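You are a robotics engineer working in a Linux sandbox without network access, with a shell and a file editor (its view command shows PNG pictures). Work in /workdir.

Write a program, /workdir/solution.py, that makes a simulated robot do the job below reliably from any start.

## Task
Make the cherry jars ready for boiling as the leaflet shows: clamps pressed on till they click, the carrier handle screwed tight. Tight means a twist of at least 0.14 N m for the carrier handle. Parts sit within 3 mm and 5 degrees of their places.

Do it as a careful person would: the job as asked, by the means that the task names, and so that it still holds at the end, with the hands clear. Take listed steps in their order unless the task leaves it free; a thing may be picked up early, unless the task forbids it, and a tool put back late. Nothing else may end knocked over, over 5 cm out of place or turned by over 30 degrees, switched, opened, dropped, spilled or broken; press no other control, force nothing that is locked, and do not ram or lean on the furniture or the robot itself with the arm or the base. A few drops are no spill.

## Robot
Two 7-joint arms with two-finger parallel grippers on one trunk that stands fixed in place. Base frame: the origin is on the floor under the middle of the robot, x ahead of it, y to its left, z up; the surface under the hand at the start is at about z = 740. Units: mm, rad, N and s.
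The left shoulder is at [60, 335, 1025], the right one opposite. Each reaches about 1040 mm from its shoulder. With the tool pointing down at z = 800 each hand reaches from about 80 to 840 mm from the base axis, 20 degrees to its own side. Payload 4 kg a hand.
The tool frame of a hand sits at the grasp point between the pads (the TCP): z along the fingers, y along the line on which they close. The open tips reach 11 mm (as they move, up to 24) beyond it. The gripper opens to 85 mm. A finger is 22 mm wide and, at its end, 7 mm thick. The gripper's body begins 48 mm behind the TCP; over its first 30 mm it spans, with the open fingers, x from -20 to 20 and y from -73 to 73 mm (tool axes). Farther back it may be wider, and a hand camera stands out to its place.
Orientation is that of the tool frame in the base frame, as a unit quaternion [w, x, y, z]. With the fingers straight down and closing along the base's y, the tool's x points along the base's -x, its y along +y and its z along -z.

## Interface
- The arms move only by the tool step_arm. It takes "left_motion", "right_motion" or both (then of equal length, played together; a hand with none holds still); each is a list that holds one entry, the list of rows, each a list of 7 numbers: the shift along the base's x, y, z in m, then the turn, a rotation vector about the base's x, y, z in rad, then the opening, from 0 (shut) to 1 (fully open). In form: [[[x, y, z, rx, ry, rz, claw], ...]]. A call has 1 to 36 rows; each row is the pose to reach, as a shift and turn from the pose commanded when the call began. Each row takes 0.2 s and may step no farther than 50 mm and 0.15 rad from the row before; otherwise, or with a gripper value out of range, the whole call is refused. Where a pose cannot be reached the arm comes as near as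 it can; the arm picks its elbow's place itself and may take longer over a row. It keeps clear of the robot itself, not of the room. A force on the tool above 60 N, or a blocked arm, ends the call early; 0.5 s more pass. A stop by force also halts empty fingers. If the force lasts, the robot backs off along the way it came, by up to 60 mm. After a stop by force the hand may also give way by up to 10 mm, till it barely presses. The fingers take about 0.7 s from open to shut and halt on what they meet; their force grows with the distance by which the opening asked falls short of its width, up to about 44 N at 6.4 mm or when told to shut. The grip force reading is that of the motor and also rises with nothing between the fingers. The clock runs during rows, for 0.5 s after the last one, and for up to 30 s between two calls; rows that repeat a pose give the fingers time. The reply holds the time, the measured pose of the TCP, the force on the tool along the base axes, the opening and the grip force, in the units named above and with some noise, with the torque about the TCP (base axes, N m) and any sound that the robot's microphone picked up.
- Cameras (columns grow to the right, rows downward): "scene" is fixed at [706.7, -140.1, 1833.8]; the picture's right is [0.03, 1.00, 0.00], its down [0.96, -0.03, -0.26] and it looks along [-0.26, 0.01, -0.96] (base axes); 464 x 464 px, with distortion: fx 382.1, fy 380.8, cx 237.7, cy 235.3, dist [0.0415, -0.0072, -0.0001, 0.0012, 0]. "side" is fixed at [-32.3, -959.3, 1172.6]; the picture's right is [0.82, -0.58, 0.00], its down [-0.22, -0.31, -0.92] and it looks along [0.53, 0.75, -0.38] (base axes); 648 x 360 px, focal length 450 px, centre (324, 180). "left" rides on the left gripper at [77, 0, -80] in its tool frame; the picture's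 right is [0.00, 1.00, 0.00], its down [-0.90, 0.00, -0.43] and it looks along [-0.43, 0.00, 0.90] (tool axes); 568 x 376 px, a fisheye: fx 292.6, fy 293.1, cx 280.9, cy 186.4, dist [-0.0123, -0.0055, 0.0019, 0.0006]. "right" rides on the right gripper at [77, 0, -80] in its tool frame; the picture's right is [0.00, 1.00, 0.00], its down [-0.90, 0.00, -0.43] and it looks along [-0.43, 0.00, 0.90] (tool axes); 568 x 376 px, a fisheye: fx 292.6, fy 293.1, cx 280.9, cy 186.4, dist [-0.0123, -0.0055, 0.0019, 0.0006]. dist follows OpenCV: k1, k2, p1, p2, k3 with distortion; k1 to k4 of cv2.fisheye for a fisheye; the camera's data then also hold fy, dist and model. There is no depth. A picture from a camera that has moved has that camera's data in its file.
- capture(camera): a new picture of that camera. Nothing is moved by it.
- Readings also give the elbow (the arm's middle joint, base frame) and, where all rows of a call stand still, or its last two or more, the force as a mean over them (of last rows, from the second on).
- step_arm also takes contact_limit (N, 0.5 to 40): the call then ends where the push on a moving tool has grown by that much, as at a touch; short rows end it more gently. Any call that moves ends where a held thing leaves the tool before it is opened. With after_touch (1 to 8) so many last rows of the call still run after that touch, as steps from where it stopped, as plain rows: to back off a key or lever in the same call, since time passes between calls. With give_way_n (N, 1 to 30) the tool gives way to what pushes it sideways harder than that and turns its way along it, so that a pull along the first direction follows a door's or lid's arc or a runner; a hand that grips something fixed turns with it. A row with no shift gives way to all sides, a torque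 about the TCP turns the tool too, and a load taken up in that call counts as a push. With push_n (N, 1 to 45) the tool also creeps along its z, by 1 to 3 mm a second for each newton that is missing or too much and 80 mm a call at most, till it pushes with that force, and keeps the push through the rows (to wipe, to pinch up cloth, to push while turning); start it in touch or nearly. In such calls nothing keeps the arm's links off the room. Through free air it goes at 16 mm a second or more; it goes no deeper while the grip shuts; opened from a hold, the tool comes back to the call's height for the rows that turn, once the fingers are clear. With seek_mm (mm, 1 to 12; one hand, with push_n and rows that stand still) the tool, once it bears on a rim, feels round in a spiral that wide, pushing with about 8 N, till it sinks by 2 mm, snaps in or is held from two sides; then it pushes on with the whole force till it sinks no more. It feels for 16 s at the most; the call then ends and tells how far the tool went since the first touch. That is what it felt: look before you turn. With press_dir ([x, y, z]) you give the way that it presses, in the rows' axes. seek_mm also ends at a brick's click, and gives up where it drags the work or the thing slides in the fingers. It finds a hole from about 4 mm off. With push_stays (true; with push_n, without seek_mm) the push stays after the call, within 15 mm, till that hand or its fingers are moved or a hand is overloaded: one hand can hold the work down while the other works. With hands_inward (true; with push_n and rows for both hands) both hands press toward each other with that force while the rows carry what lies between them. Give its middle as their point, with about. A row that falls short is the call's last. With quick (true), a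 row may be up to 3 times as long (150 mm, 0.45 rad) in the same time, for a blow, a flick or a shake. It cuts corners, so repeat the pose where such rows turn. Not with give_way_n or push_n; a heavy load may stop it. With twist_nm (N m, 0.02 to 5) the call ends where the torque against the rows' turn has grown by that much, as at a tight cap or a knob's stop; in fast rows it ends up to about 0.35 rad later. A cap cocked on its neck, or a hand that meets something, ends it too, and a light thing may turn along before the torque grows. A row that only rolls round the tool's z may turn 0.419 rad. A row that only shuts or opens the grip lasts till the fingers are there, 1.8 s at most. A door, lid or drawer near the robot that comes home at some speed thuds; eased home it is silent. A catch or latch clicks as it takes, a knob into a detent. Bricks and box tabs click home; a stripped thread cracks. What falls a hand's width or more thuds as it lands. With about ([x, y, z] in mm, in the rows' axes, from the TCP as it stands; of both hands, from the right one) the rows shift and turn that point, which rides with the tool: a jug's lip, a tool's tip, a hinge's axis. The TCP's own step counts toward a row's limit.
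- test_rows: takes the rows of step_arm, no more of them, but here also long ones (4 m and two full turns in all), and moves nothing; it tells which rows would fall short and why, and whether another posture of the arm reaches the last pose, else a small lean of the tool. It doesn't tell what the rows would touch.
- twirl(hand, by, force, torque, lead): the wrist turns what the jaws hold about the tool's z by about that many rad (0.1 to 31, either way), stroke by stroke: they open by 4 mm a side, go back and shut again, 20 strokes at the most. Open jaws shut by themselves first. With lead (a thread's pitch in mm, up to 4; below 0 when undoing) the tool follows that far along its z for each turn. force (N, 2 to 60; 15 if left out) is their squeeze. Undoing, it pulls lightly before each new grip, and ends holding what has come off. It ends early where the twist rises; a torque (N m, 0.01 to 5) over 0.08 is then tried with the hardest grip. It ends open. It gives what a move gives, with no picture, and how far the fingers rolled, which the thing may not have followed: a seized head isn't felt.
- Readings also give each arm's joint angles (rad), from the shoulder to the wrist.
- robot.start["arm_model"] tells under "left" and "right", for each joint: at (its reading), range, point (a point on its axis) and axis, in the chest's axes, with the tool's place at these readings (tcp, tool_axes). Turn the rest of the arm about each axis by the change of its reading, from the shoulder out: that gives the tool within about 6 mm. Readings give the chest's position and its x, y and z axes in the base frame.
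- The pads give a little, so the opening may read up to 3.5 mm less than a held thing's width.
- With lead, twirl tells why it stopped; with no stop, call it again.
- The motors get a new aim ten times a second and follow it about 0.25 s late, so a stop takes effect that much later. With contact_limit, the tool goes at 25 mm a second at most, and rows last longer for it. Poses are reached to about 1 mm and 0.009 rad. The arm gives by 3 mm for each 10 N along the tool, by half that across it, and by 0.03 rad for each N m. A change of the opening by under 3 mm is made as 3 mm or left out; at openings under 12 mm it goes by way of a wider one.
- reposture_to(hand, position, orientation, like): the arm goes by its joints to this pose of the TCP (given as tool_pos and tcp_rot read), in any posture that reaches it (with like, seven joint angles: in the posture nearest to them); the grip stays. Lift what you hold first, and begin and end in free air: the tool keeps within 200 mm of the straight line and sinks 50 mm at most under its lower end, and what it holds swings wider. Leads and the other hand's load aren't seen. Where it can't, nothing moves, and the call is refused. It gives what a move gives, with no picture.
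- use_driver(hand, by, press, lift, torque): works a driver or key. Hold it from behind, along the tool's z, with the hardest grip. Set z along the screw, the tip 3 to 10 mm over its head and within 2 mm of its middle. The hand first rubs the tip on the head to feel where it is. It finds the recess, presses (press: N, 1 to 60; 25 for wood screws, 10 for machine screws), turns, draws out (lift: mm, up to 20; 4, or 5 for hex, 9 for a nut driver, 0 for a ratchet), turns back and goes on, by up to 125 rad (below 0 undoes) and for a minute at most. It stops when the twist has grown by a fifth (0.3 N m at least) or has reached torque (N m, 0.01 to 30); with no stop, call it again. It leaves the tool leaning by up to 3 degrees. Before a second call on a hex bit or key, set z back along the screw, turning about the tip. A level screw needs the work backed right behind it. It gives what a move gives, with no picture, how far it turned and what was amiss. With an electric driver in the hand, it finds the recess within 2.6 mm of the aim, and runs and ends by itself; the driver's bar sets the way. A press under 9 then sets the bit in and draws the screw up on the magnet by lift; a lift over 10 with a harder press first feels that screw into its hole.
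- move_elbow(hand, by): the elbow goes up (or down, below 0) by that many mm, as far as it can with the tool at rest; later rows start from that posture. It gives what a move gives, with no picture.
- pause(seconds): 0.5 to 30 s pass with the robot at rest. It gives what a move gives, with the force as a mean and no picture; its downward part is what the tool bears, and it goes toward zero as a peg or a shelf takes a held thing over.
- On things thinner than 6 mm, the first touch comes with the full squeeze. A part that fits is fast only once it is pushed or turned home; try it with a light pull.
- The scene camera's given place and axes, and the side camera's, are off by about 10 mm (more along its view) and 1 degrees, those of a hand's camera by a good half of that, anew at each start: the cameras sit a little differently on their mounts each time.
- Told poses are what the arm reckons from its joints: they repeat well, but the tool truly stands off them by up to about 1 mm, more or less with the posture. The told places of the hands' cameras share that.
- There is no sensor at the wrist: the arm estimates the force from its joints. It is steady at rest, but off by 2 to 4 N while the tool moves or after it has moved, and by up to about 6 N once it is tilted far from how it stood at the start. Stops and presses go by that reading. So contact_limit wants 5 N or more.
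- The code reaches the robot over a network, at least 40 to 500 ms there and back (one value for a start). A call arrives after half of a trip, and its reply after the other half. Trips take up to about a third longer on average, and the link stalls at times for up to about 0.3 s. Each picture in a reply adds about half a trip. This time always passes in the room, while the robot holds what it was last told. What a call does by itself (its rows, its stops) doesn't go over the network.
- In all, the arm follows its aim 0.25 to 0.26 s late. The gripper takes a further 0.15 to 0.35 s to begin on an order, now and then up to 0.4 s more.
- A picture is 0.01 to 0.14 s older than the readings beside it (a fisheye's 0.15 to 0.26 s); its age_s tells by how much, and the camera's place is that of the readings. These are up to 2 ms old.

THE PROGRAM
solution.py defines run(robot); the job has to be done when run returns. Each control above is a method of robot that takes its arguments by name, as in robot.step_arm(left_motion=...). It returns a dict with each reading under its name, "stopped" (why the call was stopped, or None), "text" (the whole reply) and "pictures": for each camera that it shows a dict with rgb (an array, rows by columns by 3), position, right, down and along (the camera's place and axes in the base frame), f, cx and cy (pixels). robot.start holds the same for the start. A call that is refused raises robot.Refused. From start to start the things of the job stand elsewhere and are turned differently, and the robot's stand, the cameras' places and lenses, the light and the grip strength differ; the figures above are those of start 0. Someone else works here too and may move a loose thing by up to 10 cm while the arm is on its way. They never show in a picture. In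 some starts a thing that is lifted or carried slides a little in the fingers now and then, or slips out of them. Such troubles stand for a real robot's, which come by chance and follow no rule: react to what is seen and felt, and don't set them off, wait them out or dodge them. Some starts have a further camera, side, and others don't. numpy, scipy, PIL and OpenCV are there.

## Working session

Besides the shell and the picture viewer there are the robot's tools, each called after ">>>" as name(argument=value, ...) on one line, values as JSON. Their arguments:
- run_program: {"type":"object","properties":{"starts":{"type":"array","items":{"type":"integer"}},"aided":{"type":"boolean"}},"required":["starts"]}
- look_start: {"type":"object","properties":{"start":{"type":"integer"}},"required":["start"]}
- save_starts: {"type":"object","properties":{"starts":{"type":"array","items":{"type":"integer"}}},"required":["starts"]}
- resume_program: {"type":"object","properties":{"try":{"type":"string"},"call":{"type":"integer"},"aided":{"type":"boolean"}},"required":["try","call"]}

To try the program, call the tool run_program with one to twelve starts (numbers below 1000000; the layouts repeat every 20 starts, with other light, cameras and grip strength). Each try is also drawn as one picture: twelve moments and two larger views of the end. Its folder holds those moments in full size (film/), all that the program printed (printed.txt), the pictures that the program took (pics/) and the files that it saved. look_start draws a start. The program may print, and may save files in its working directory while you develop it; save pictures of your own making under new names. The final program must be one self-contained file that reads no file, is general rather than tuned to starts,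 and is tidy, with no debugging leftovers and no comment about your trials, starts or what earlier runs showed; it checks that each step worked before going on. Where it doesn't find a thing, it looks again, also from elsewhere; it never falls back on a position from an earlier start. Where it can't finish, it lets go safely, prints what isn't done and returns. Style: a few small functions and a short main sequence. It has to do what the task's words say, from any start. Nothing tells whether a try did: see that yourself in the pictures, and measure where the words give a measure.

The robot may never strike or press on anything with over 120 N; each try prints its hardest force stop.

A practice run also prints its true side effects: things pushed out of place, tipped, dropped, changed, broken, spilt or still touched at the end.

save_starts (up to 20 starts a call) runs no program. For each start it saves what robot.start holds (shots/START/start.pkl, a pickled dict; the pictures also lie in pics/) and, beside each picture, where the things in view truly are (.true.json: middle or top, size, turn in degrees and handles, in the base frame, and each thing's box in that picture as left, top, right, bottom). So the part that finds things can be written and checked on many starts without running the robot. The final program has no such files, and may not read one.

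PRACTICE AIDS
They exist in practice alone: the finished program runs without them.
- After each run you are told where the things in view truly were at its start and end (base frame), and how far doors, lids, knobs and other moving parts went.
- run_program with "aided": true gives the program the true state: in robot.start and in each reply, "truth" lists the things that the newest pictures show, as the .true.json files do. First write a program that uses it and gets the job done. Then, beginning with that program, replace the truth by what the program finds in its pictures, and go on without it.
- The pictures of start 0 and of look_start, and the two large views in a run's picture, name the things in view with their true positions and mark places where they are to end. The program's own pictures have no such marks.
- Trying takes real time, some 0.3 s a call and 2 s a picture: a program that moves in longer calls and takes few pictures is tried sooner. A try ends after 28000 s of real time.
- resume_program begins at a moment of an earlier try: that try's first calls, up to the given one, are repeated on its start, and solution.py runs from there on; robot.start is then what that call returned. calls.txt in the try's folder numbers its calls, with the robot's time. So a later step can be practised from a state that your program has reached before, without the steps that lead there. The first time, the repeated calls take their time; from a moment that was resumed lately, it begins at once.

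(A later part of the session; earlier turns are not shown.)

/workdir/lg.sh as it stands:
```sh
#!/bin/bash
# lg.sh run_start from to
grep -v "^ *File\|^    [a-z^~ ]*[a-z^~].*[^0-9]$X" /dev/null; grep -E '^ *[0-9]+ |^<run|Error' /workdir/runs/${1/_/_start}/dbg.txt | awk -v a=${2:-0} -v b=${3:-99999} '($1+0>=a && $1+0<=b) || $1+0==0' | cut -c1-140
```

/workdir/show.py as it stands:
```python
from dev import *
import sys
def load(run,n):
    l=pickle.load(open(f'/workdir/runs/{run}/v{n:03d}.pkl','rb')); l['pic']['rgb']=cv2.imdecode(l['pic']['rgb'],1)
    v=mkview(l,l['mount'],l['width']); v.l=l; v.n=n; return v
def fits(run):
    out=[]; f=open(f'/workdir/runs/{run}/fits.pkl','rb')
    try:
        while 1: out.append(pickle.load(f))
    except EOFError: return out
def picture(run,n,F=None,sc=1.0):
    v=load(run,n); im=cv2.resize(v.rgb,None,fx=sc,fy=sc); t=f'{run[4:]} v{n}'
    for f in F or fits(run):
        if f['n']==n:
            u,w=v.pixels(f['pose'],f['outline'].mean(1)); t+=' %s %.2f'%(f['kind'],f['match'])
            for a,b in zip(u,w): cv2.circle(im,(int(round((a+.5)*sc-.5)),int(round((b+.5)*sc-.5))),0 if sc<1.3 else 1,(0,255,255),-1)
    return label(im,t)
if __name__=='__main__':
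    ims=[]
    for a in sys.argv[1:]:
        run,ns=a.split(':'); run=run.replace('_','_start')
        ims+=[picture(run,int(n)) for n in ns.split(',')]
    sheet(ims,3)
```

>>> run_program(starts=[62,64,65,74,76,77,79,80,81,82,83,84])

```text
start 62: the program ran to its end; ended at 1102 s after 593 calls; force stops 0; side effects: none; picture: runs/031_start62/film.png
truly, at the start (base frame, mm): jar carrier middle [468.0, -148.0, 754.0], turned -91.0 degrees; cherry jar middle [636.0, -187.0, 781.0], turned -111.0 degrees; rubber ring middle [366.0, -351.0, 763.0], turned -97.0 degrees; glass lid middle [305.0, -125.0, 745.0], turned -54.0 degrees; cherry jar middle [413.0, 25.0, 781.0], turned 104.0 degrees; rubber ring middle [354.0, -441.0, 763.0], turned -97.0 degrees; glass lid middle [568.0, 176.0, 745.0], turned 5.0 degrees; cherry jar middle [521.0, 60.0, 781.0], turned 84.0 degrees; rubber ring middle [343.0, -530.0, 763.0], turned -97.0 degrees; glass lid middle [305.0, 166.0, 745.0], turned 166.0 degrees; thermometer middle [578.0, -531.0, 798.0], turned -98.0 degrees; spring clamp middle [654.0, -31.0, 747.0], turned 169.0 degrees; spring clamp middle [407.0, 171.0, 747.0], turned 18.0 degrees; spring clamp middle [406.0, 348.0, 747.0], turned -52.0 degrees; carrier handle middle [534.0, -537.0, 754.0], turned -86.0 degrees; ring board middle [360.0, -441.0, 751.0], turned -97.0 degrees
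truly, at the end (base frame, mm): jar carrier middle [469.0, -148.0, 754.0], turned -91.0 degrees; cherry jar middle [436.0, -202.0, 791.0], turned -22.0 degrees; rubber ring middle [436.0, -87.0, 827.0], turned -151.0 degrees; glass lid middle [438.0, -92.0, 834.0], turned -56.0 degrees; cherry jar middle [438.0, -92.0, 791.0], turned 69.0 degrees; rubber ring middle [438.0, -207.0, 827.0], turned 29.0 degrees; glass lid middle [531.0, -149.0, 834.0], turned 83.0 degrees; cherry jar middle [532.0, -149.0, 791.0], turned 173.0 degrees; rubber ring middle [534.0, -153.0, 827.0], turned 29.0 degrees; glass lid middle [436.0, -202.0, 834.0], turned 75.0 degrees; thermometer middle [468.0, -148.0, 883.0], turned -16.0 degrees; spring clamp middle [438.0, -92.0, 835.0], turned -151.0 degrees; spring clamp middle [436.0, -202.0, 835.0], turned 29.0 degrees; spring clamp middle [532.0, -149.0, 835.0], turned -151.0 degrees; carrier handle middle [469.0, -148.0, 818.0], turned -172.0 degrees; ring board middle [360.0, -441.0, 751.0], turned -97.0 degrees
Setback: the clamp is not where it was.
The jars are ready for boiling.

start 64: the program ran to its end; ended at 1090 s after 560 calls; force stops 0; side effects: none; picture: runs/031_start64/film.png
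truly, at the start (base frame, mm): jar carrier middle [490.0, -220.0, 754.0], turned -90.0 degrees; cherry jar middle [564.0, 7.0, 781.0], turned -102.0 degrees; rubber ring middle [355.0, -447.0, 763.0], turned -101.0 degrees; glass lid middle [540.0, 121.0, 745.0], turned 170.0 degrees; cherry jar middle [352.0, 0.0, 781.0], turned -9.0 degrees; rubber ring middle [339.0, -536.0, 763.0], turned -101.0 degrees; glass lid middle [382.0, 229.0, 745.0], turned 62.0 degrees; cherry jar middle [663.0, -32.0, 781.0], turned -170.0 degrees; rubber ring middle [322.0, -624.0, 763.0], turned -101.0 degrees; glass lid middle [348.0, 121.0, 745.0], turned 26.0 degrees; thermometer middle [548.0, -507.0, 798.0], turned -92.0 degrees; spring clamp middle [276.0, -203.0, 747.0], turned 122.0 degrees; spring clamp middle [477.0, -42.0, 747.0], turned -83.0 degrees; spring clamp middle [568.0, 238.0, 747.0], turned -22.0 degrees; carrier handle middle [719.0, -419.0, 753.0], turned -10.0 degrees; holder block middle [549.0, -467.0, 757.0], turned -92.0 degrees
truly, at the end (base frame, mm): jar carrier middle [490.0, -220.0, 754.0], turned -90.0 degrees; cherry jar middle [458.0, -274.0, 791.0], turned -83.0 degrees; rubber ring middle [455.0, -159.0, 827.0], turned -150.0 degrees; glass lid middle [458.0, -164.0, 834.0], turned 13.0 degrees; cherry jar middle [458.0, -164.0, 791.0], turned -51.0 degrees; rubber ring middle [462.0, -279.0, 827.0], turned 30.0 degrees; glass lid middle [555.0, -219.0, 834.0], turned 142.0 degrees; cherry jar middle [554.0, -219.0, 791.0], turned -113.0 degrees; rubber ring middle [556.0, -223.0, 827.0], turned 31.0 degrees; glass lid middle [458.0, -274.0, 834.0], turned -154.0 degrees; thermometer middle [490.0, -220.0, 883.0], turned -60.0 degrees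; spring clamp middle [458.0, -274.0, 835.0], turned 30.0 degrees; spring clamp middle [458.0, -164.0, 835.0], turned 30.0 degrees; spring clamp middle [554.0, -219.0, 835.0], turned 31.0 degrees; carrier handle middle [490.0, -220.0, 818.0], turned -148.0 degrees; holder block middle [548.0, -467.0, 757.0], turned -92.0 degrees
Setback: the jar is not where it was.
Setback: the right hand was stopped in row 5 (right hand): the held thing left the tool; the commanded pose is now the measured one.
The jars are ready for boiling.

start 65: the program ran to its end; ended at 975 s after 502 calls; force stops 0; side effects: none; picture: runs/031_start65/film.png
truly, at the start (base frame, mm): jar carrier middle [490.0, -220.0, 754.0], turned -90.0 degrees; cherry jar middle [504.0, -40.0, 781.0], turned 117.0 degrees; rubber ring middle [402.0, -437.0, 763.0], turned -109.0 degrees; glass lid middle [324.0, -288.0, 745.0], turned 179.0 degrees; cherry jar middle [608.0, 256.0, 781.0], turned -83.0 degrees; rubber ring middle [373.0, -522.0, 763.0], turned -109.0 degrees; glass lid middle [319.0, -118.0, 745.0], turned 10.0 degrees; cherry jar middle [635.0, -27.0, 781.0], turned -103.0 degrees; rubber ring middle [344.0, -607.0, 763.0], turned -109.0 degrees; glass lid middle [352.0, 31.0, 745.0], turned -151.0 degrees; thermometer middle [570.0, -490.0, 798.0], turned -116.0 degrees; spring clamp middle [354.0, 130.0, 747.0], turned 108.0 degrees; spring clamp middle [563.0, 137.0, 747.0], turned 111.0 degrees; spring clamp middle [464.0, 242.0, 747.0], turned 152.0 degrees; carrier handle middle [652.0, -172.0, 754.0], turned -131.0 degrees; holder block middle [588.0, -454.0, 757.0], turned -116.0 degrees
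truly, at the end (base frame, mm): jar carrier middle [490.0, -220.0, 754.0], turned -90.0 degrees; cherry jar middle [459.0, -164.0, 791.0], turned 119.0 degrees; rubber ring middle [456.0, -160.0, 827.0], turned -150.0 degrees; glass lid middle [459.0, -274.0, 834.0], turned -117.0 degrees; cherry jar middle [553.0, -220.0, 791.0], turned -57.0 degrees; rubber ring middle [462.0, -279.0, 827.0], turned 31.0 degrees; glass lid middle [459.0, -164.0, 834.0], turned 96.0 degrees; cherry jar middle [459.0, -275.0, 791.0], turned -117.0 degrees; rubber ring middle [555.0, -226.0, 827.0], turned 31.0 degrees; glass lid middle [553.0, -220.0, 834.0], turned 179.0 degrees; thermometer middle [490.0, -220.0, 883.0], turned -106.0 degrees; spring clamp middle [459.0, -275.0, 835.0], turned 30.0 degrees; spring clamp middle [459.0, -164.0, 835.0], turned 30.0 degrees; spring clamp middle [553.0, -220.0, 835.0], turned 30.0 degrees; carrier handle middle [490.0, -220.0, 818.0], turned -113.0 degrees; holder block middle [588.0, -454.0, 757.0], turned -116.0 degrees
The jars are ready for boiling.

start 74: the program ran to its end; ended at 1016 s after 560 calls; force stops 0; side effects: none; picture: runs/031_start74/film.png
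truly, at the start (base frame, mm): jar carrier middle [540.0, -170.0, 754.0], turned -90.0 degrees; cherry jar middle [570.0, -14.0, 781.0], turned -170.0 degrees; rubber ring middle [440.0, -422.0, 763.0], turned -79.0 degrees; glass lid middle [575.0, 336.0, 745.0], turned 83.0 degrees; cherry jar middle [585.0, 92.0, 781.0], turned 174.0 degrees; rubber ring middle [456.0, -510.0, 763.0], turned -79.0 degrees; glass lid middle [694.0, 214.0, 745.0], turned -80.0 degrees; cherry jar middle [445.0, 47.0, 781.0], turned -126.0 degrees; rubber ring middle [473.0, -599.0, 763.0], turned -79.0 degrees; glass lid middle [364.0, 166.0, 745.0], turned 164.0 degrees; thermometer middle [754.0, -356.0, 798.0], turned -95.0 degrees; spring clamp middle [328.0, -49.0, 747.0], turned -61.0 degrees; spring clamp middle [500.0, 164.0, 747.0], turned -60.0 degrees; spring clamp middle [427.0, -37.0, 747.0], turned 2.0 degrees; carrier handle middle [577.0, -342.0, 754.0], turned -116.0 degrees; leaflet middle [878.0, 153.0, 873.0], turned -97.0 degrees
truly, at the end (base frame, mm): jar carrier middle [540.0, -170.0, 754.0], turned -90.0 degrees; cherry jar middle [509.0, -115.0, 791.0], turned -83.0 degrees; rubber ring middle [507.0, -111.0, 827.0], turned -150.0 degrees; glass lid middle [605.0, -169.0, 834.0], turned 8.0 degrees; cherry jar middle [605.0, -169.0, 791.0], turned -139.0 degrees; rubber ring middle [512.0, -230.0, 827.0], turned 30.0 degrees; glass lid middle [509.0, -224.0, 834.0], turned 73.0 degrees; cherry jar middle [509.0, -225.0, 791.0], turned -78.0 degrees; rubber ring middle [608.0, -174.0, 827.0], turned 30.0 degrees; glass lid middle [508.0, -115.0, 834.0], turned -28.0 degrees; thermometer middle [541.0, -169.0, 883.0], turned -30.0 degrees; spring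 clamp middle [509.0, -225.0, 835.0], turned 30.0 degrees; spring clamp middle [605.0, -169.0, 835.0], turned 30.0 degrees; spring clamp middle [509.0, -115.0, 835.0], turned 31.0 degrees; carrier handle middle [540.0, -170.0, 818.0], turned 24.0 degrees; holder block middle [757.0, -316.0, 757.0], turned -95.0 degrees
The jars are ready for boiling.

start 76: the program ran to its end; ended at 957 s after 524 calls; force stops 0; side effects: none; picture: runs/031_start76/film.png
truly, at the start (base frame, mm): jar carrier middle [565.0, -214.0, 754.0], turned -83.0 degrees; cherry jar middle [377.0, -131.0, 781.0], turned 156.0 degrees; rubber ring middle [517.0, -418.0, 763.0], turned -81.0 degrees; glass lid middle [469.0, -18.0, 745.0], turned -8.0 degrees; cherry jar middle [618.0, 64.0, 781.0], turned -165.0 degrees; rubber ring middle [531.0, -507.0, 763.0], turned -81.0 degrees; glass lid middle [504.0, 98.0, 745.0], turned -78.0 degrees; cherry jar middle [659.0, 232.0, 781.0], turned -94.0 degrees; rubber ring middle [545.0, -596.0, 763.0], turned -81.0 degrees; glass lid middle [421.0, 323.0, 745.0], turned -60.0 degrees; thermometer middle [726.0, -475.0, 798.0], turned -90.0 degrees; spring clamp middle [348.0, 22.0, 747.0], turned -92.0 degrees; spring clamp middle [529.0, 200.0, 747.0], turned -31.0 degrees; spring clamp middle [418.0, 204.0, 747.0], turned 45.0 degrees; carrier handle middle [388.0, -385.0, 753.0], turned -73.0 degrees; ring board middle [536.0, -506.0, 751.0], turned -81.0 degrees
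truly, at the end (base frame, mm): jar carrier middle [566.0, -215.0, 754.0], turned -83.0 degrees; cherry jar middle [528.0, -164.0, 791.0], turned 148.0 degrees; rubber ring middle [524.0, -159.0, 827.0], turned -143.0 degrees; glass lid middle [527.0, -164.0, 834.0], turned 77.0 degrees; cherry jar middle [541.0, -273.0, 791.0], turned -95.0 degrees; rubber ring middle [545.0, -277.0, 827.0], turned 37.0 degrees; glass lid middle [541.0, -273.0, 834.0], turned 7.0 degrees; cherry jar middle [628.0, -207.0, 791.0], turned -62.0 degrees; rubber ring middle [632.0, -211.0, 827.0], turned 36.0 degrees; glass lid middle [628.0, -207.0, 834.0], turned -51.0 degrees; thermometer middle [565.0, -214.0, 883.0], turned -23.0 degrees; spring clamp middle [528.0, -164.0, 835.0], turned -143.0 degrees; spring clamp middle [541.0, -273.0, 835.0], turned 37.0 degrees; spring clamp middle [628.0, -207.0, 835.0], turned -144.0 degrees; carrier handle middle [566.0, -215.0, 818.0], turned -64.0 degrees; holder block middle [726.0, -435.0, 757.0], turned -90.0 degrees
The jars are ready for boiling.

start 77: the program ran to its end; ended at 986 s after 508 calls; force stops 0; side effects: none; picture: runs/031_start77/film.png
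truly, at the start (base frame, mm): jar carrier middle [461.0, -256.0, 754.0], turned -101.0 degrees; cherry jar middle [641.0, -276.0, 781.0], turned -104.0 degrees; rubber ring middle [382.0, -495.0, 763.0], turned -83.0 degrees; glass lid middle [289.0, -191.0, 745.0], turned -86.0 degrees; cherry jar middle [660.0, -169.0, 781.0], turned -95.0 degrees; rubber ring middle [393.0, -585.0, 763.0], turned -83.0 degrees; glass lid middle [328.0, 233.0, 745.0], turned 134.0 degrees; cherry jar middle [503.0, 244.0, 781.0], turned -53.0 degrees; rubber ring middle [404.0, -674.0, 763.0], turned -83.0 degrees; glass lid middle [627.0, 128.0, 745.0], turned -159.0 degrees; thermometer middle [544.0, -520.0, 798.0], turned -101.0 degrees; spring clamp middle [596.0, -28.0, 747.0], turned -56.0 degrees; spring clamp middle [379.0, 24.0, 747.0], turned -121.0 degrees; spring clamp middle [425.0, 119.0, 747.0], turned -145.0 degrees; carrier handle middle [753.0, -339.0, 753.0], turned -133.0 degrees; holder block middle [552.0, -481.0, 757.0], turned -101.0 degrees
truly, at the end (base frame, mm): jar carrier middle [461.0, -256.0, 754.0], turned -101.0 degrees; cherry jar middle [440.0, -197.0, 791.0], turned -97.0 degrees; rubber ring middle [439.0, -192.0, 827.0], turned -160.0 degrees; glass lid middle [441.0, -196.0, 834.0], turned 146.0 degrees; cherry jar middle [421.0, -305.0, 791.0], turned -106.0 degrees; rubber ring middle [423.0, -309.0, 827.0], turned 20.0 degrees; glass lid middle [522.0, -267.0, 834.0], turned 78.0 degrees; cherry jar middle [523.0, -267.0, 791.0], turned -61.0 degrees; rubber ring middle [525.0, -273.0, 827.0], turned 20.0 degrees; glass lid middle [421.0, -304.0, 834.0], turned 73.0 degrees; thermometer middle [462.0, -256.0, 883.0], turned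 -115.0 degrees; spring clamp middle [421.0, -305.0, 835.0], turned -161.0 degrees; spring clamp middle [440.0, -197.0, 835.0], turned -161.0 degrees; spring clamp middle [523.0, -267.0, 835.0], turned 19.0 degrees; carrier handle middle [461.0, -256.0, 818.0], turned -19.0 degrees; holder block middle [551.0, -481.0, 757.0], turned -102.0 degrees
The jars are ready for boiling.

start 79: the program ran to its end; ended at 960 s after 503 calls; force stops 0; side effects: none; picture: runs/031_start79/film.png
truly, at the start (base frame, mm): jar carrier middle [509.0, -176.0, 754.0], turned -96.0 degrees; cherry jar middle [481.0, -10.0, 781.0], turned 85.0 degrees; rubber ring middle [483.0, -379.0, 763.0], turned -108.0 degrees; glass lid middle [644.0, 25.0, 745.0], turned -157.0 degrees; cherry jar middle [515.0, 131.0, 781.0], turned 54.0 degrees; rubber ring middle [456.0, -464.0, 763.0], turned -108.0 degrees; glass lid middle [323.0, -169.0, 745.0], turned 73.0 degrees; cherry jar middle [678.0, 136.0, 781.0], turned -137.0 degrees; rubber ring middle [428.0, -550.0, 763.0], turned -108.0 degrees; glass lid middle [394.0, 125.0, 745.0], turned -23.0 degrees; thermometer middle [627.0, -441.0, 798.0], turned -89.0 degrees; spring clamp middle [326.0, -51.0, 747.0], turned -74.0 degrees; spring clamp middle [276.0, 47.0, 747.0], turned 51.0 degrees; spring clamp middle [393.0, 218.0, 747.0], turned 5.0 degrees; carrier handle middle [311.0, -311.0, 754.0], turned 175.0 degrees; leaflet middle [851.0, 61.0, 873.0], turned -89.0 degrees
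truly, at the end (base frame, mm): jar carrier middle [509.0, -176.0, 754.0], turned -96.0 degrees; cherry jar middle [483.0, -117.0, 791.0], turned -173.0 degrees; rubber ring middle [482.0, -112.0, 827.0], turned -157.0 degrees; glass lid middle [470.0, -227.0, 834.0], turned 16.0 degrees; cherry jar middle [470.0, -227.0, 791.0], turned 121.0 degrees; rubber ring middle [472.0, -232.0, 827.0], turned 23.0 degrees; glass lid middle [484.0, -117.0, 834.0], turned -21.0 degrees; cherry jar middle [573.0, -183.0, 791.0], turned -118.0 degrees; rubber ring middle [575.0, -189.0, 827.0], turned 24.0 degrees; glass lid middle [573.0, -183.0, 834.0], turned 3.0 degrees; thermometer middle [509.0, -175.0, 883.0], turned -156.0 degrees; spring clamp middle [483.0, -117.0, 835.0], turned -157.0 degrees; spring clamp middle [470.0, -227.0, 835.0], turned 23.0 degrees; spring clamp middle [573.0, -183.0, 835.0], turned 23.0 degrees; carrier handle middle [509.0, -176.0, 818.0], turned -70.0 degrees; holder block middle [626.0, -401.0, 757.0], turned -89.0 degrees
Setback: the right hand was stopped in row 4 (right hand): the held thing left the tool; the commanded pose is now the measured one.
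The jars are ready for boiling.

start 80: the program ran to its end; ended at 1087 s after 530 calls; force stops 0; side effects: none; picture: runs/031_start80/film.png
truly, at the start (base frame, mm): jar carrier middle [454.0, -205.0, 754.0], turned 21.0 degrees; cherry jar middle [532.0, 22.0, 781.0], turned 64.0 degrees; rubber ring middle [309.0, -451.0, 763.0], turned -75.0 degrees; glass lid middle [590.0, 245.0, 745.0], turned -19.0 degrees; cherry jar middle [654.0, -105.0, 781.0], turned 173.0 degrees; rubber ring middle [333.0, -538.0, 763.0], turned -75.0 degrees; glass lid middle [631.0, 7.0, 745.0], turned -151.0 degrees; cherry jar middle [664.0, 116.0, 781.0], turned -96.0 degrees; rubber ring middle [356.0, -625.0, 763.0], turned -75.0 degrees; glass lid middle [395.0, 56.0, 745.0], turned -76.0 degrees; thermometer middle [568.0, -533.0, 798.0], turned -116.0 degrees; spring clamp middle [252.0, -136.0, 747.0], turned -115.0 degrees; spring clamp middle [319.0, 108.0, 747.0], turned -79.0 degrees; spring clamp middle [430.0, 187.0, 747.0], turned -78.0 degrees; carrier handle middle [705.0, -335.0, 754.0], turned 28.0 degrees; leaflet middle [840.0, -9.0, 873.0], turned -99.0 degrees
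truly, at the end (base frame, mm): jar carrier middle [454.0, -205.0, 754.0], turned 21.0 degrees; cherry jar middle [432.0, -146.0, 791.0], turned 59.0 degrees; rubber ring middle [430.0, -141.0, 827.0], turned -158.0 degrees; glass lid middle [518.0, -214.0, 834.0], turned -10.0 degrees; cherry jar middle [415.0, -255.0, 791.0], turned 164.0 degrees; rubber ring middle [417.0, -260.0, 827.0], turned 21.0 degrees; glass lid middle [415.0, -254.0, 834.0], turned -82.0 degrees; cherry jar middle [518.0, -215.0, 791.0], turned -57.0 degrees; rubber ring middle [520.0, -219.0, 827.0], turned 21.0 degrees; glass lid middle [432.0, -147.0, 834.0], turned -96.0 degrees; thermometer middle [454.0, -205.0, 883.0], turned -9.0 degrees; spring clamp middle [432.0, -146.0, 835.0], turned 21.0 degrees; spring clamp middle [415.0, -255.0, 835.0], turned 21.0 degrees; spring clamp middle [518.0, -215.0, 835.0], turned -159.0 degrees; carrier handle middle [454.0, -205.0, 818.0], turned 88.0 degrees; holder block middle [586.0, -497.0, 757.0], turned -117.0 degrees
The jars are ready for boiling.

start 81: the program ran to its end; ended at 1117 s after 585 calls; force stops 0; side effects: none; picture: runs/031_start81/film.png
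truly, at the start (base frame, mm): jar carrier middle [468.0, -177.0, 754.0], turned 80.0 degrees; cherry jar middle [574.0, 240.0, 781.0], turned 124.0 degrees; rubber ring middle [340.0, -405.0, 763.0], turned -99.0 degrees; glass lid middle [408.0, 65.0, 745.0], turned -76.0 degrees; cherry jar middle [387.0, 203.0, 781.0], turned 89.0 degrees; rubber ring middle [327.0, -494.0, 763.0], turned -99.0 degrees; glass lid middle [500.0, 76.0, 745.0], turned 159.0 degrees; cherry jar middle [598.0, 45.0, 781.0], turned -71.0 degrees; rubber ring middle [313.0, -583.0, 763.0], turned -99.0 degrees; glass lid middle [474.0, 207.0, 745.0], turned -22.0 degrees; thermometer middle [589.0, -424.0, 798.0], turned -118.0 degrees; spring clamp middle [269.0, -20.0, 747.0], turned 16.0 degrees; spring clamp middle [333.0, 327.0, 747.0], turned -127.0 degrees; spring clamp middle [258.0, 232.0, 747.0], turned -119.0 degrees; carrier handle middle [503.0, -593.0, 753.0], turned 71.0 degrees; leaflet middle [788.0, 136.0, 873.0], turned -100.0 degrees
truly, at the end (base frame, mm): jar carrier middle [468.0, -177.0, 754.0], turned 80.0 degrees; cherry jar middle [406.0, -166.0, 791.0], turned 9.0 degrees; rubber ring middle [493.0, -243.0, 827.0], turned 20.0 degrees; glass lid middle [491.0, -237.0, 834.0], turned 65.0 degrees; cherry jar middle [510.0, -127.0, 791.0], turned 61.0 degrees; rubber ring middle [508.0, -123.0, 827.0], turned -160.0 degrees; glass lid middle [510.0, -126.0, 834.0], turned -163.0 degrees; cherry jar middle [492.0, -237.0, 791.0], turned 88.0 degrees; rubber ring middle [404.0, -161.0, 827.0], turned -160.0 degrees; glass lid middle [406.0, -166.0, 834.0], turned 61.0 degrees; thermometer middle [468.0, -176.0, 883.0], turned -54.0 degrees; spring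 clamp middle [492.0, -237.0, 835.0], turned -160.0 degrees; spring clamp middle [406.0, -166.0, 835.0], turned -160.0 degrees; spring clamp middle [510.0, -127.0, 835.0], turned -160.0 degrees; carrier handle middle [468.0, -177.0, 818.0], turned 55.0 degrees; holder block middle [608.0, -389.0, 757.0], turned -118.0 degrees
The jars are ready for boiling.

start 82: the program ran to its end; ended at 1035 s after 510 calls; force stops 0; side effects: none; picture: runs/031_start82/film.png
truly, at the start (base frame, mm): jar carrier middle [468.0, -148.0, 754.0], turned -91.0 degrees; cherry jar middle [636.0, -187.0, 781.0], turned -111.0 degrees; rubber ring middle [366.0, -351.0, 763.0], turned -97.0 degrees; glass lid middle [305.0, -125.0, 745.0], turned -54.0 degrees; cherry jar middle [413.0, 25.0, 781.0], turned 104.0 degrees; rubber ring middle [354.0, -441.0, 763.0], turned -97.0 degrees; glass lid middle [568.0, 176.0, 745.0], turned 5.0 degrees; cherry jar middle [521.0, 60.0, 781.0], turned 84.0 degrees; rubber ring middle [343.0, -530.0, 763.0], turned -97.0 degrees; glass lid middle [305.0, 166.0, 745.0], turned 166.0 degrees; thermometer middle [578.0, -531.0, 798.0], turned -98.0 degrees; spring clamp middle [654.0, -32.0, 747.0], turned 169.0 degrees; spring clamp middle [407.0, 171.0, 747.0], turned 18.0 degrees; spring clamp middle [406.0, 348.0, 747.0], turned -52.0 degrees; carrier handle middle [534.0, -538.0, 754.0], turned -86.0 degrees; ring board middle [360.0, -441.0, 751.0], turned -97.0 degrees
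truly, at the end (base frame, mm): jar carrier middle [468.0, -148.0, 754.0], turned -91.0 degrees; cherry jar middle [434.0, -203.0, 791.0], turned 68.0 degrees; rubber ring middle [434.0, -88.0, 827.0], turned -151.0 degrees; glass lid middle [436.0, -93.0, 834.0], turned 154.0 degrees; cherry jar middle [436.0, -92.0, 791.0], turned 65.0 degrees; rubber ring middle [437.0, -208.0, 827.0], turned 29.0 degrees; glass lid middle [534.0, -148.0, 834.0], turned -68.0 degrees; cherry jar middle [533.0, -149.0, 791.0], turned -97.0 degrees; rubber ring middle [536.0, -154.0, 827.0], turned 29.0 degrees; glass lid middle [435.0, -202.0, 834.0], turned -88.0 degrees; thermometer middle [468.0, -148.0, 883.0], turned 44.0 degrees; spring clamp middle [436.0, -92.0, 835.0], turned 29.0 degrees; spring clamp middle [434.0, -203.0, 835.0], turned 29.0 degrees; spring clamp middle [533.0, -149.0, 835.0], turned 29.0 degrees; carrier handle middle [468.0, -148.0, 818.0], turned 140.0 degrees; ring board middle [360.0, -441.0, 751.0], turned -97.0 degrees
The jars are ready for boiling.

start 83: the program ran to its end; ended at 984 s after 526 calls; force stops 0; side effects: none; picture: runs/031_start83/film.png
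truly, at the start (base frame, mm): jar carrier middle [500.0, -285.0, 754.0], turned 86.0 degrees; cherry jar middle [576.0, -87.0, 781.0], turned 102.0 degrees; rubber ring middle [383.0, -488.0, 763.0], turned -94.0 degrees; glass lid middle [271.0, -45.0, 745.0], turned -31.0 degrees; cherry jar middle [500.0, 27.0, 781.0], turned 105.0 degrees; rubber ring middle [377.0, -578.0, 763.0], turned -94.0 degrees; glass lid middle [447.0, -93.0, 745.0], turned -122.0 degrees; cherry jar middle [525.0, 153.0, 781.0], turned 174.0 degrees; rubber ring middle [371.0, -668.0, 763.0], turned -94.0 degrees; glass lid middle [344.0, 162.0, 745.0], turned 1.0 degrees; thermometer middle [528.0, -600.0, 798.0], turned -71.0 degrees; spring clamp middle [281.0, -304.0, 747.0], turned 172.0 degrees; spring clamp middle [387.0, 55.0, 747.0], turned -47.0 degrees; spring clamp middle [340.0, -135.0, 747.0], turned -176.0 degrees; carrier handle middle [598.0, -436.0, 754.0], turned -118.0 degrees; holder block middle [515.0, -563.0, 757.0], turned -71.0 degrees
truly, at the end (base frame, mm): jar carrier middle [499.0, -285.0, 754.0], turned 86.0 degrees; cherry jar middle [528.0, -343.0, 791.0], turned -97.0 degrees; rubber ring middle [530.0, -347.0, 827.0], turned 27.0 degrees; glass lid middle [535.0, -233.0, 834.0], turned -106.0 degrees; cherry jar middle [536.0, -233.0, 791.0], turned -151.0 degrees; rubber ring middle [533.0, -228.0, 827.0], turned -153.0 degrees; glass lid middle [528.0, -343.0, 834.0], turned -3.0 degrees; cherry jar middle [436.0, -282.0, 791.0], turned -51.0 degrees; rubber ring middle [434.0, -277.0, 827.0], turned -153.0 degrees; glass lid middle [436.0, -283.0, 834.0], turned 79.0 degrees; thermometer middle [499.0, -285.0, 883.0], turned -19.0 degrees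; spring clamp middle [528.0, -343.0, 835.0], turned -154.0 degrees; spring clamp middle [436.0, -282.0, 835.0], turned 26.0 degrees; spring clamp middle [536.0, -233.0, 835.0], turned 26.0 degrees; carrier handle middle [499.0, -285.0, 818.0], turned -148.0 degrees; holder block middle [515.0, -563.0, 757.0], turned -71.0 degrees
The jars are ready for boiling.

start 84: the program ran to its end; ended at 916 s after 488 calls; force stops 0; side effects: none; picture: runs/031_start84/film.png
truly, at the start (base frame, mm): jar carrier middle [490.0, -220.0, 754.0], turned -90.0 degrees; cherry jar middle [564.0, 6.0, 781.0], turned -102.0 degrees; rubber ring middle [355.0, -447.0, 763.0], turned -101.0 degrees; glass lid middle [540.0, 121.0, 745.0], turned 170.0 degrees; cherry jar middle [352.0, 0.0, 781.0], turned -9.0 degrees; rubber ring middle [338.0, -536.0, 763.0], turned -101.0 degrees; glass lid middle [382.0, 229.0, 745.0], turned 62.0 degrees; cherry jar middle [662.0, -32.0, 781.0], turned -170.0 degrees; rubber ring middle [322.0, -624.0, 763.0], turned -101.0 degrees; glass lid middle [348.0, 121.0, 745.0], turned 26.0 degrees; thermometer middle [547.0, -507.0, 798.0], turned -92.0 degrees; spring clamp middle [275.0, -203.0, 747.0], turned 122.0 degrees; spring clamp middle [477.0, -43.0, 747.0], turned -83.0 degrees; spring clamp middle [569.0, 237.0, 747.0], turned -22.0 degrees; carrier handle middle [719.0, -419.0, 753.0], turned -10.0 degrees
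truly, at the end (base frame, mm): jar carrier middle [490.0, -220.0, 754.0], turned -90.0 degrees; cherry jar middle [458.0, -275.0, 791.0], turned -130.0 degrees; rubber ring middle [456.0, -160.0, 827.0], turned -150.0 degrees; glass lid middle [458.0, -166.0, 834.0], turned -37.0 degrees; cherry jar middle [459.0, -165.0, 791.0], turned 28.0 degrees; rubber ring middle [462.0, -279.0, 827.0], turned 30.0 degrees; glass lid middle [554.0, -219.0, 834.0], turned -160.0 degrees; cherry jar middle [554.0, -220.0, 791.0], turned -179.0 degrees; rubber ring middle [558.0, -224.0, 827.0], turned 29.0 degrees; glass lid middle [458.0, -274.0, 834.0], turned 74.0 degrees; thermometer middle [491.0, -220.0, 883.0], turned -75.0 degrees; spring clamp middle [458.0, -275.0, 835.0], turned 30.0 degrees; spring clamp middle [459.0, -165.0, 835.0], turned 30.0 degrees; spring clamp middle [554.0, -220.0, 835.0], turned 30.0 degrees; carrier handle middle [490.0, -220.0, 818.0], turned -25.0 degrees; holder block middle [548.0, -467.0, 757.0], turned -92.0 degrees
The jars are ready for boiling.
```

```bash
cd /workdir; for s in 62 64 79; do echo "== $s"; grep -B6 -A6 -E "SETBACK" runs/031_start$s/dbg.txt | cut -c1-170; done; grep -c unwind runs/031_start*/dbg.txt; grep -h "short" runs/031_start*/dbg.txt | head -20
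```

```text
== 62
 508 take right clamp(720.3 -71.6 740.0 y89 t0)  
 516   v78 look clamp (734.5 -70.0 740.0 y88 t0) m0.01 d [14.2  1.6  0. ] [ 0.   0.  -0.4]
 516   v78 look clamp (600.0 -231.7 740.0 y46 t0) m0.45 d [0. 0. 0.] [0. 0. 0.]
 516   -> False (715.1 -71.0 840.5 y-1 t15) w39.2
 516 take right clamp(600.0 -231.7 740.0 y-134 t0)  
 523   v79 look clamp (601.1 -234.3 740.0 y-131 t0) m0.05 d [ 1.2 -2.5  0. ] [0.  0.  2.5]
 523 SETBACK the clamp is not where it was
 523 let_go
 526 find_again clamp(600.0 -231.7 740.0 y-134 t0) 
 531 SETBACK the clamp is not near where it was
 531 survey   
 562    unwind left [ 30.  36. -16.  61.   2.  77.  48.]
 568    unwound [-19.  10. -21. 133.   6.  38.  83.]
 591    clamp (621.4 -66.2 747.0 y89 t90)
 600   v90,91 tri clamp (623.5 -66.9 747.0 y89 t90) m0.41
 600 install clamp(623.5 -66.9 747.0 y89 t90) seat(438.2 -91.8 818.0 y29 t0)
== 64
 214   v28 look carrier (491.0 -219.0 740.0 y30 t0) m0.86 d [1.2 0.2 0. ] [ 0.   0.  -0.1]
 220   v29 look carrier (491.1 -221.2 740.0 y30 t0) m0.87 d [ 0.1 -2.1  0. ] [ 0.  0. -0.]
 227   v30 look carrier (488.9 -220.4 740.0 y31 t0) m0.86 d [-2.2  0.8  0. ] [0. 0. 0.]
 227 install jar(351.6 -0.7 740.0 y4 t0) seat(457.6 -164.2 750.0 y30 t0)
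 227 take right jar(351.6 -0.7 740.0 y-176 t0)  
 234   v31 look jar (347.9 -2.8 740.0 y-176 t0) m0.12 d [-3.7 -2.1  0. ] [ 0.  0. -0.]
 234 SETBACK the jar is not where it was
 234 let_go
 237 find_again jar(351.6 -0.7 740.0 y-176 t0) 
 243   v32,33 tri jar (284.6 49.6 740.0 y12 t0) m0.39
 243 install jar(284.6 49.6 740.0 y12 t0) seat(457.6 -164.2 750.0 y30 t0)
 243 take right jar(284.6 49.6 740.0 y132 t0)  
 257   v34 look jar (284.8 50.1 740.0 y132 t0) m0.53 d [0.2 0.5 0. ] [0. 0. 0.]
--
 277 take right jar(562.5 3.8 740.0 y98 t0)  
 282   v39 look jar (563.0 7.4 740.0 y98 t0) m0.52 d [0.5 3.6 0. ] [0. 0. 0.]
 283   v40 look jar (563.1 6.9 740.0 y98 t0) m0.48 d [ 0.1 -0.6  0. ] [0. 0. 0.]
 288   -> True (562.9 6.8 815.2 y-82 t0) w59.2
 288 set_down right seat(457.3 -275.0 750.0 y105 t0)
 290    ! right (559.2 -3.9 942.5 y-82 t0) w0.0 [ 1.  2. -2.] row 5 (right hand): the held thing left the tool
 290 SETBACK the right hand was stopped in row 5 (right hand): the held thing left the tool; the commanded pose is now the measured one
 290 let_go
 293 find_again jar(559.3 -4.0 740.0 y98 t0) 
 308   v41,42 tri jar (571.4 7.3 740.0 y0 t0) m0.49
 308 install jar(571.4 7.3 740.0 y0 t0) seat(457.3 -275.0 750.0 y30 t0)
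 308 take right jar(571.4 7.3 740.0 y90 t0)  
 308    unwind left [ 40.  47.   3.  56.  -3.  77. -16.]
== 79
 729 take right handle(575.6 5.0 740.0 y165 t0)  
 733   v101 look handle (578.4 5.6 740.0 y165 t0) m0.67 d [2.7 0.6 0. ] [ 0.  0. -0.]
 735   v102 look handle (578.3 5.4 740.0 y165 t0) m0.70 d [-0.1 -0.2  0. ] [ 0.  0. -0.]
 739   -> True (578.1 5.1 870.0 y-15 t0) w33.2
 739 set_down right seat(508.1 -176.6 754.0 y-157 t0)
 740    ! right (578.0 5.5 1001.8 y-15 t0) w0.0 [1. 1. 2.] row 4 (right hand): the held thing left the tool
 740 SETBACK the right hand was stopped in row 4 (right hand): the held thing left the tool; the commanded pose is now the measured one
 740 let_go
 743 find_again handle(578.1 6.0 740.0 y165 t0) 
 758   v103,104 tri handle (581.7 7.5 740.0 y8 t0) m0.70
 758 install handle(581.7 7.5 740.0 y8 t0) seat(508.1 -176.6 754.0 y23 t0)
 758 take right handle(581.7 7.5 740.0 y98 t0)  
 758    unwind left [ 37.  48.   2.  54.  -1.  78. -16.]
runs/031_start62/dbg.txt:7
runs/031_start64/dbg.txt:8
runs/031_start65/dbg.txt:5
runs/031_start74/dbg.txt:7
runs/031_start76/dbg.txt:6
runs/031_start77/dbg.txt:5
runs/031_start79/dbg.txt:5
runs/031_start80/dbg.txt:5
runs/031_start81/dbg.txt:7
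runs/031_start82/dbg.txt:5
runs/031_start83/dbg.txt:5
runs/031_start84/dbg.txt:6
 443    short left (283.8 -276.3 766.1 y-97 t45) (284.0 -276.9 766.4 y-97 t45) ang0 [ 27.  68. -50. 102. -42. -12. 102.] [ 470. -114.   30.   31.]
 445    short left (284.0 -276.9 766.3 y-97 t45) (284.0 -276.9 766.3 y-97 t45) ang0 [ 27.  68. -50. 102. -42. -12. 102.] [ 470. -114.   30.   32.]
```

View /workdir/runs/031_start64/film.png

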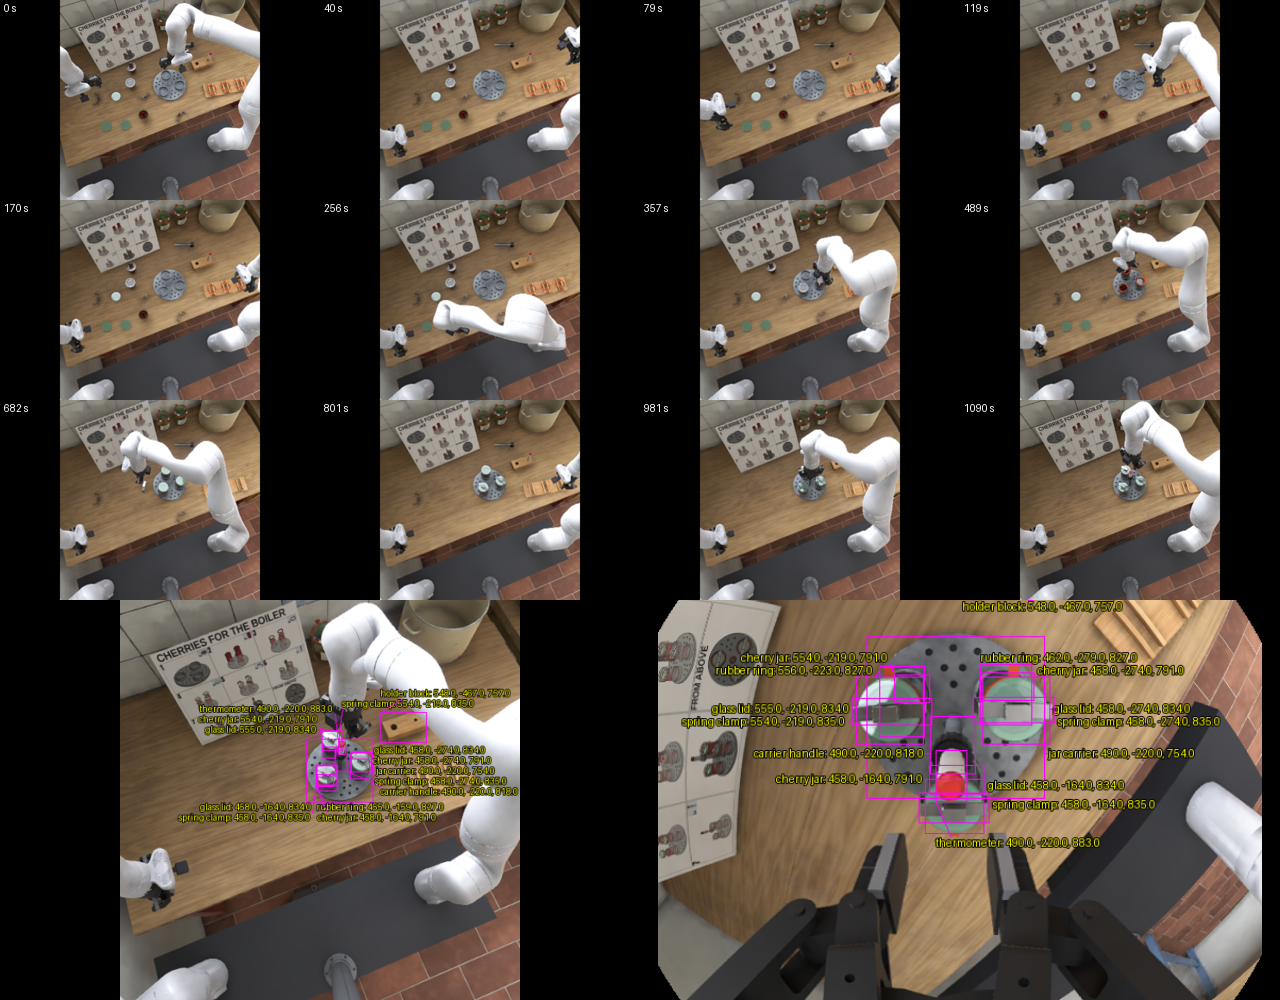

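```bash
cd /workdir; ./lg.sh 031_62 470 530; python show.py 031_62:74,75,76,77,78,79
```

```text
   0 survey   
 481   v76 carry clamp (624.1 -66.2 874.6 y0 t1) m0.36 d [-0.6 -0.   0.6] [ 0.1 -0.7 -0.2]
 485    ! left (623.4 -45.5 792.2 y90 t44) w22.0 [-0.  0. -2.] row 10 (left hand): touch
 485   -> None (623.4 -45.5 792.2 y90 t44) w22.0
 488 take right clamp(623.9 -65.0 740.0 y0 t0)  
 488    unwind left [ 24.  56.  16.  76. -70.  61. -62.]
 502    unwound [-20.  10. -23. 133.   6.  39.  83.]
 508   v77 look clamp (621.4 -61.7 740.0 y-5 t0) m-0.02 d [-2.3  3.3  0. ] [ 0.   0.  -4.8]
 508   v77 look clamp (720.3 -71.6 740.0 y-91 t0) m0.33 d [-0.   0.1  0. ] [0. 0. 0.]
 508   -> False (623.6 -65.2 839.7 y90 t0) w39.2
 508 take right clamp(720.3 -71.6 740.0 y89 t0)  
 516   v78 look clamp (734.5 -70.0 740.0 y88 t0) m0.01 d [14.2  1.6  0. ] [ 0.   0.  -0.4]
 516   v78 look clamp (600.0 -231.7 740.0 y46 t0) m0.45 d [0. 0. 0.] [0. 0. 0.]
 516   -> False (715.1 -71.0 840.5 y-1 t15) w39.2
 516 take right clamp(600.0 -231.7 740.0 y-134 t0)  
 523   v79 look clamp (601.1 -234.3 740.0 y-131 t0) m0.05 d [ 1.2 -2.5  0. ] [0.  0.  2.5]
 523 SETBACK the clamp is not where it was
 523 let_go
 526 find_again clamp(600.0 -231.7 740.0 y-134 t0) 
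```

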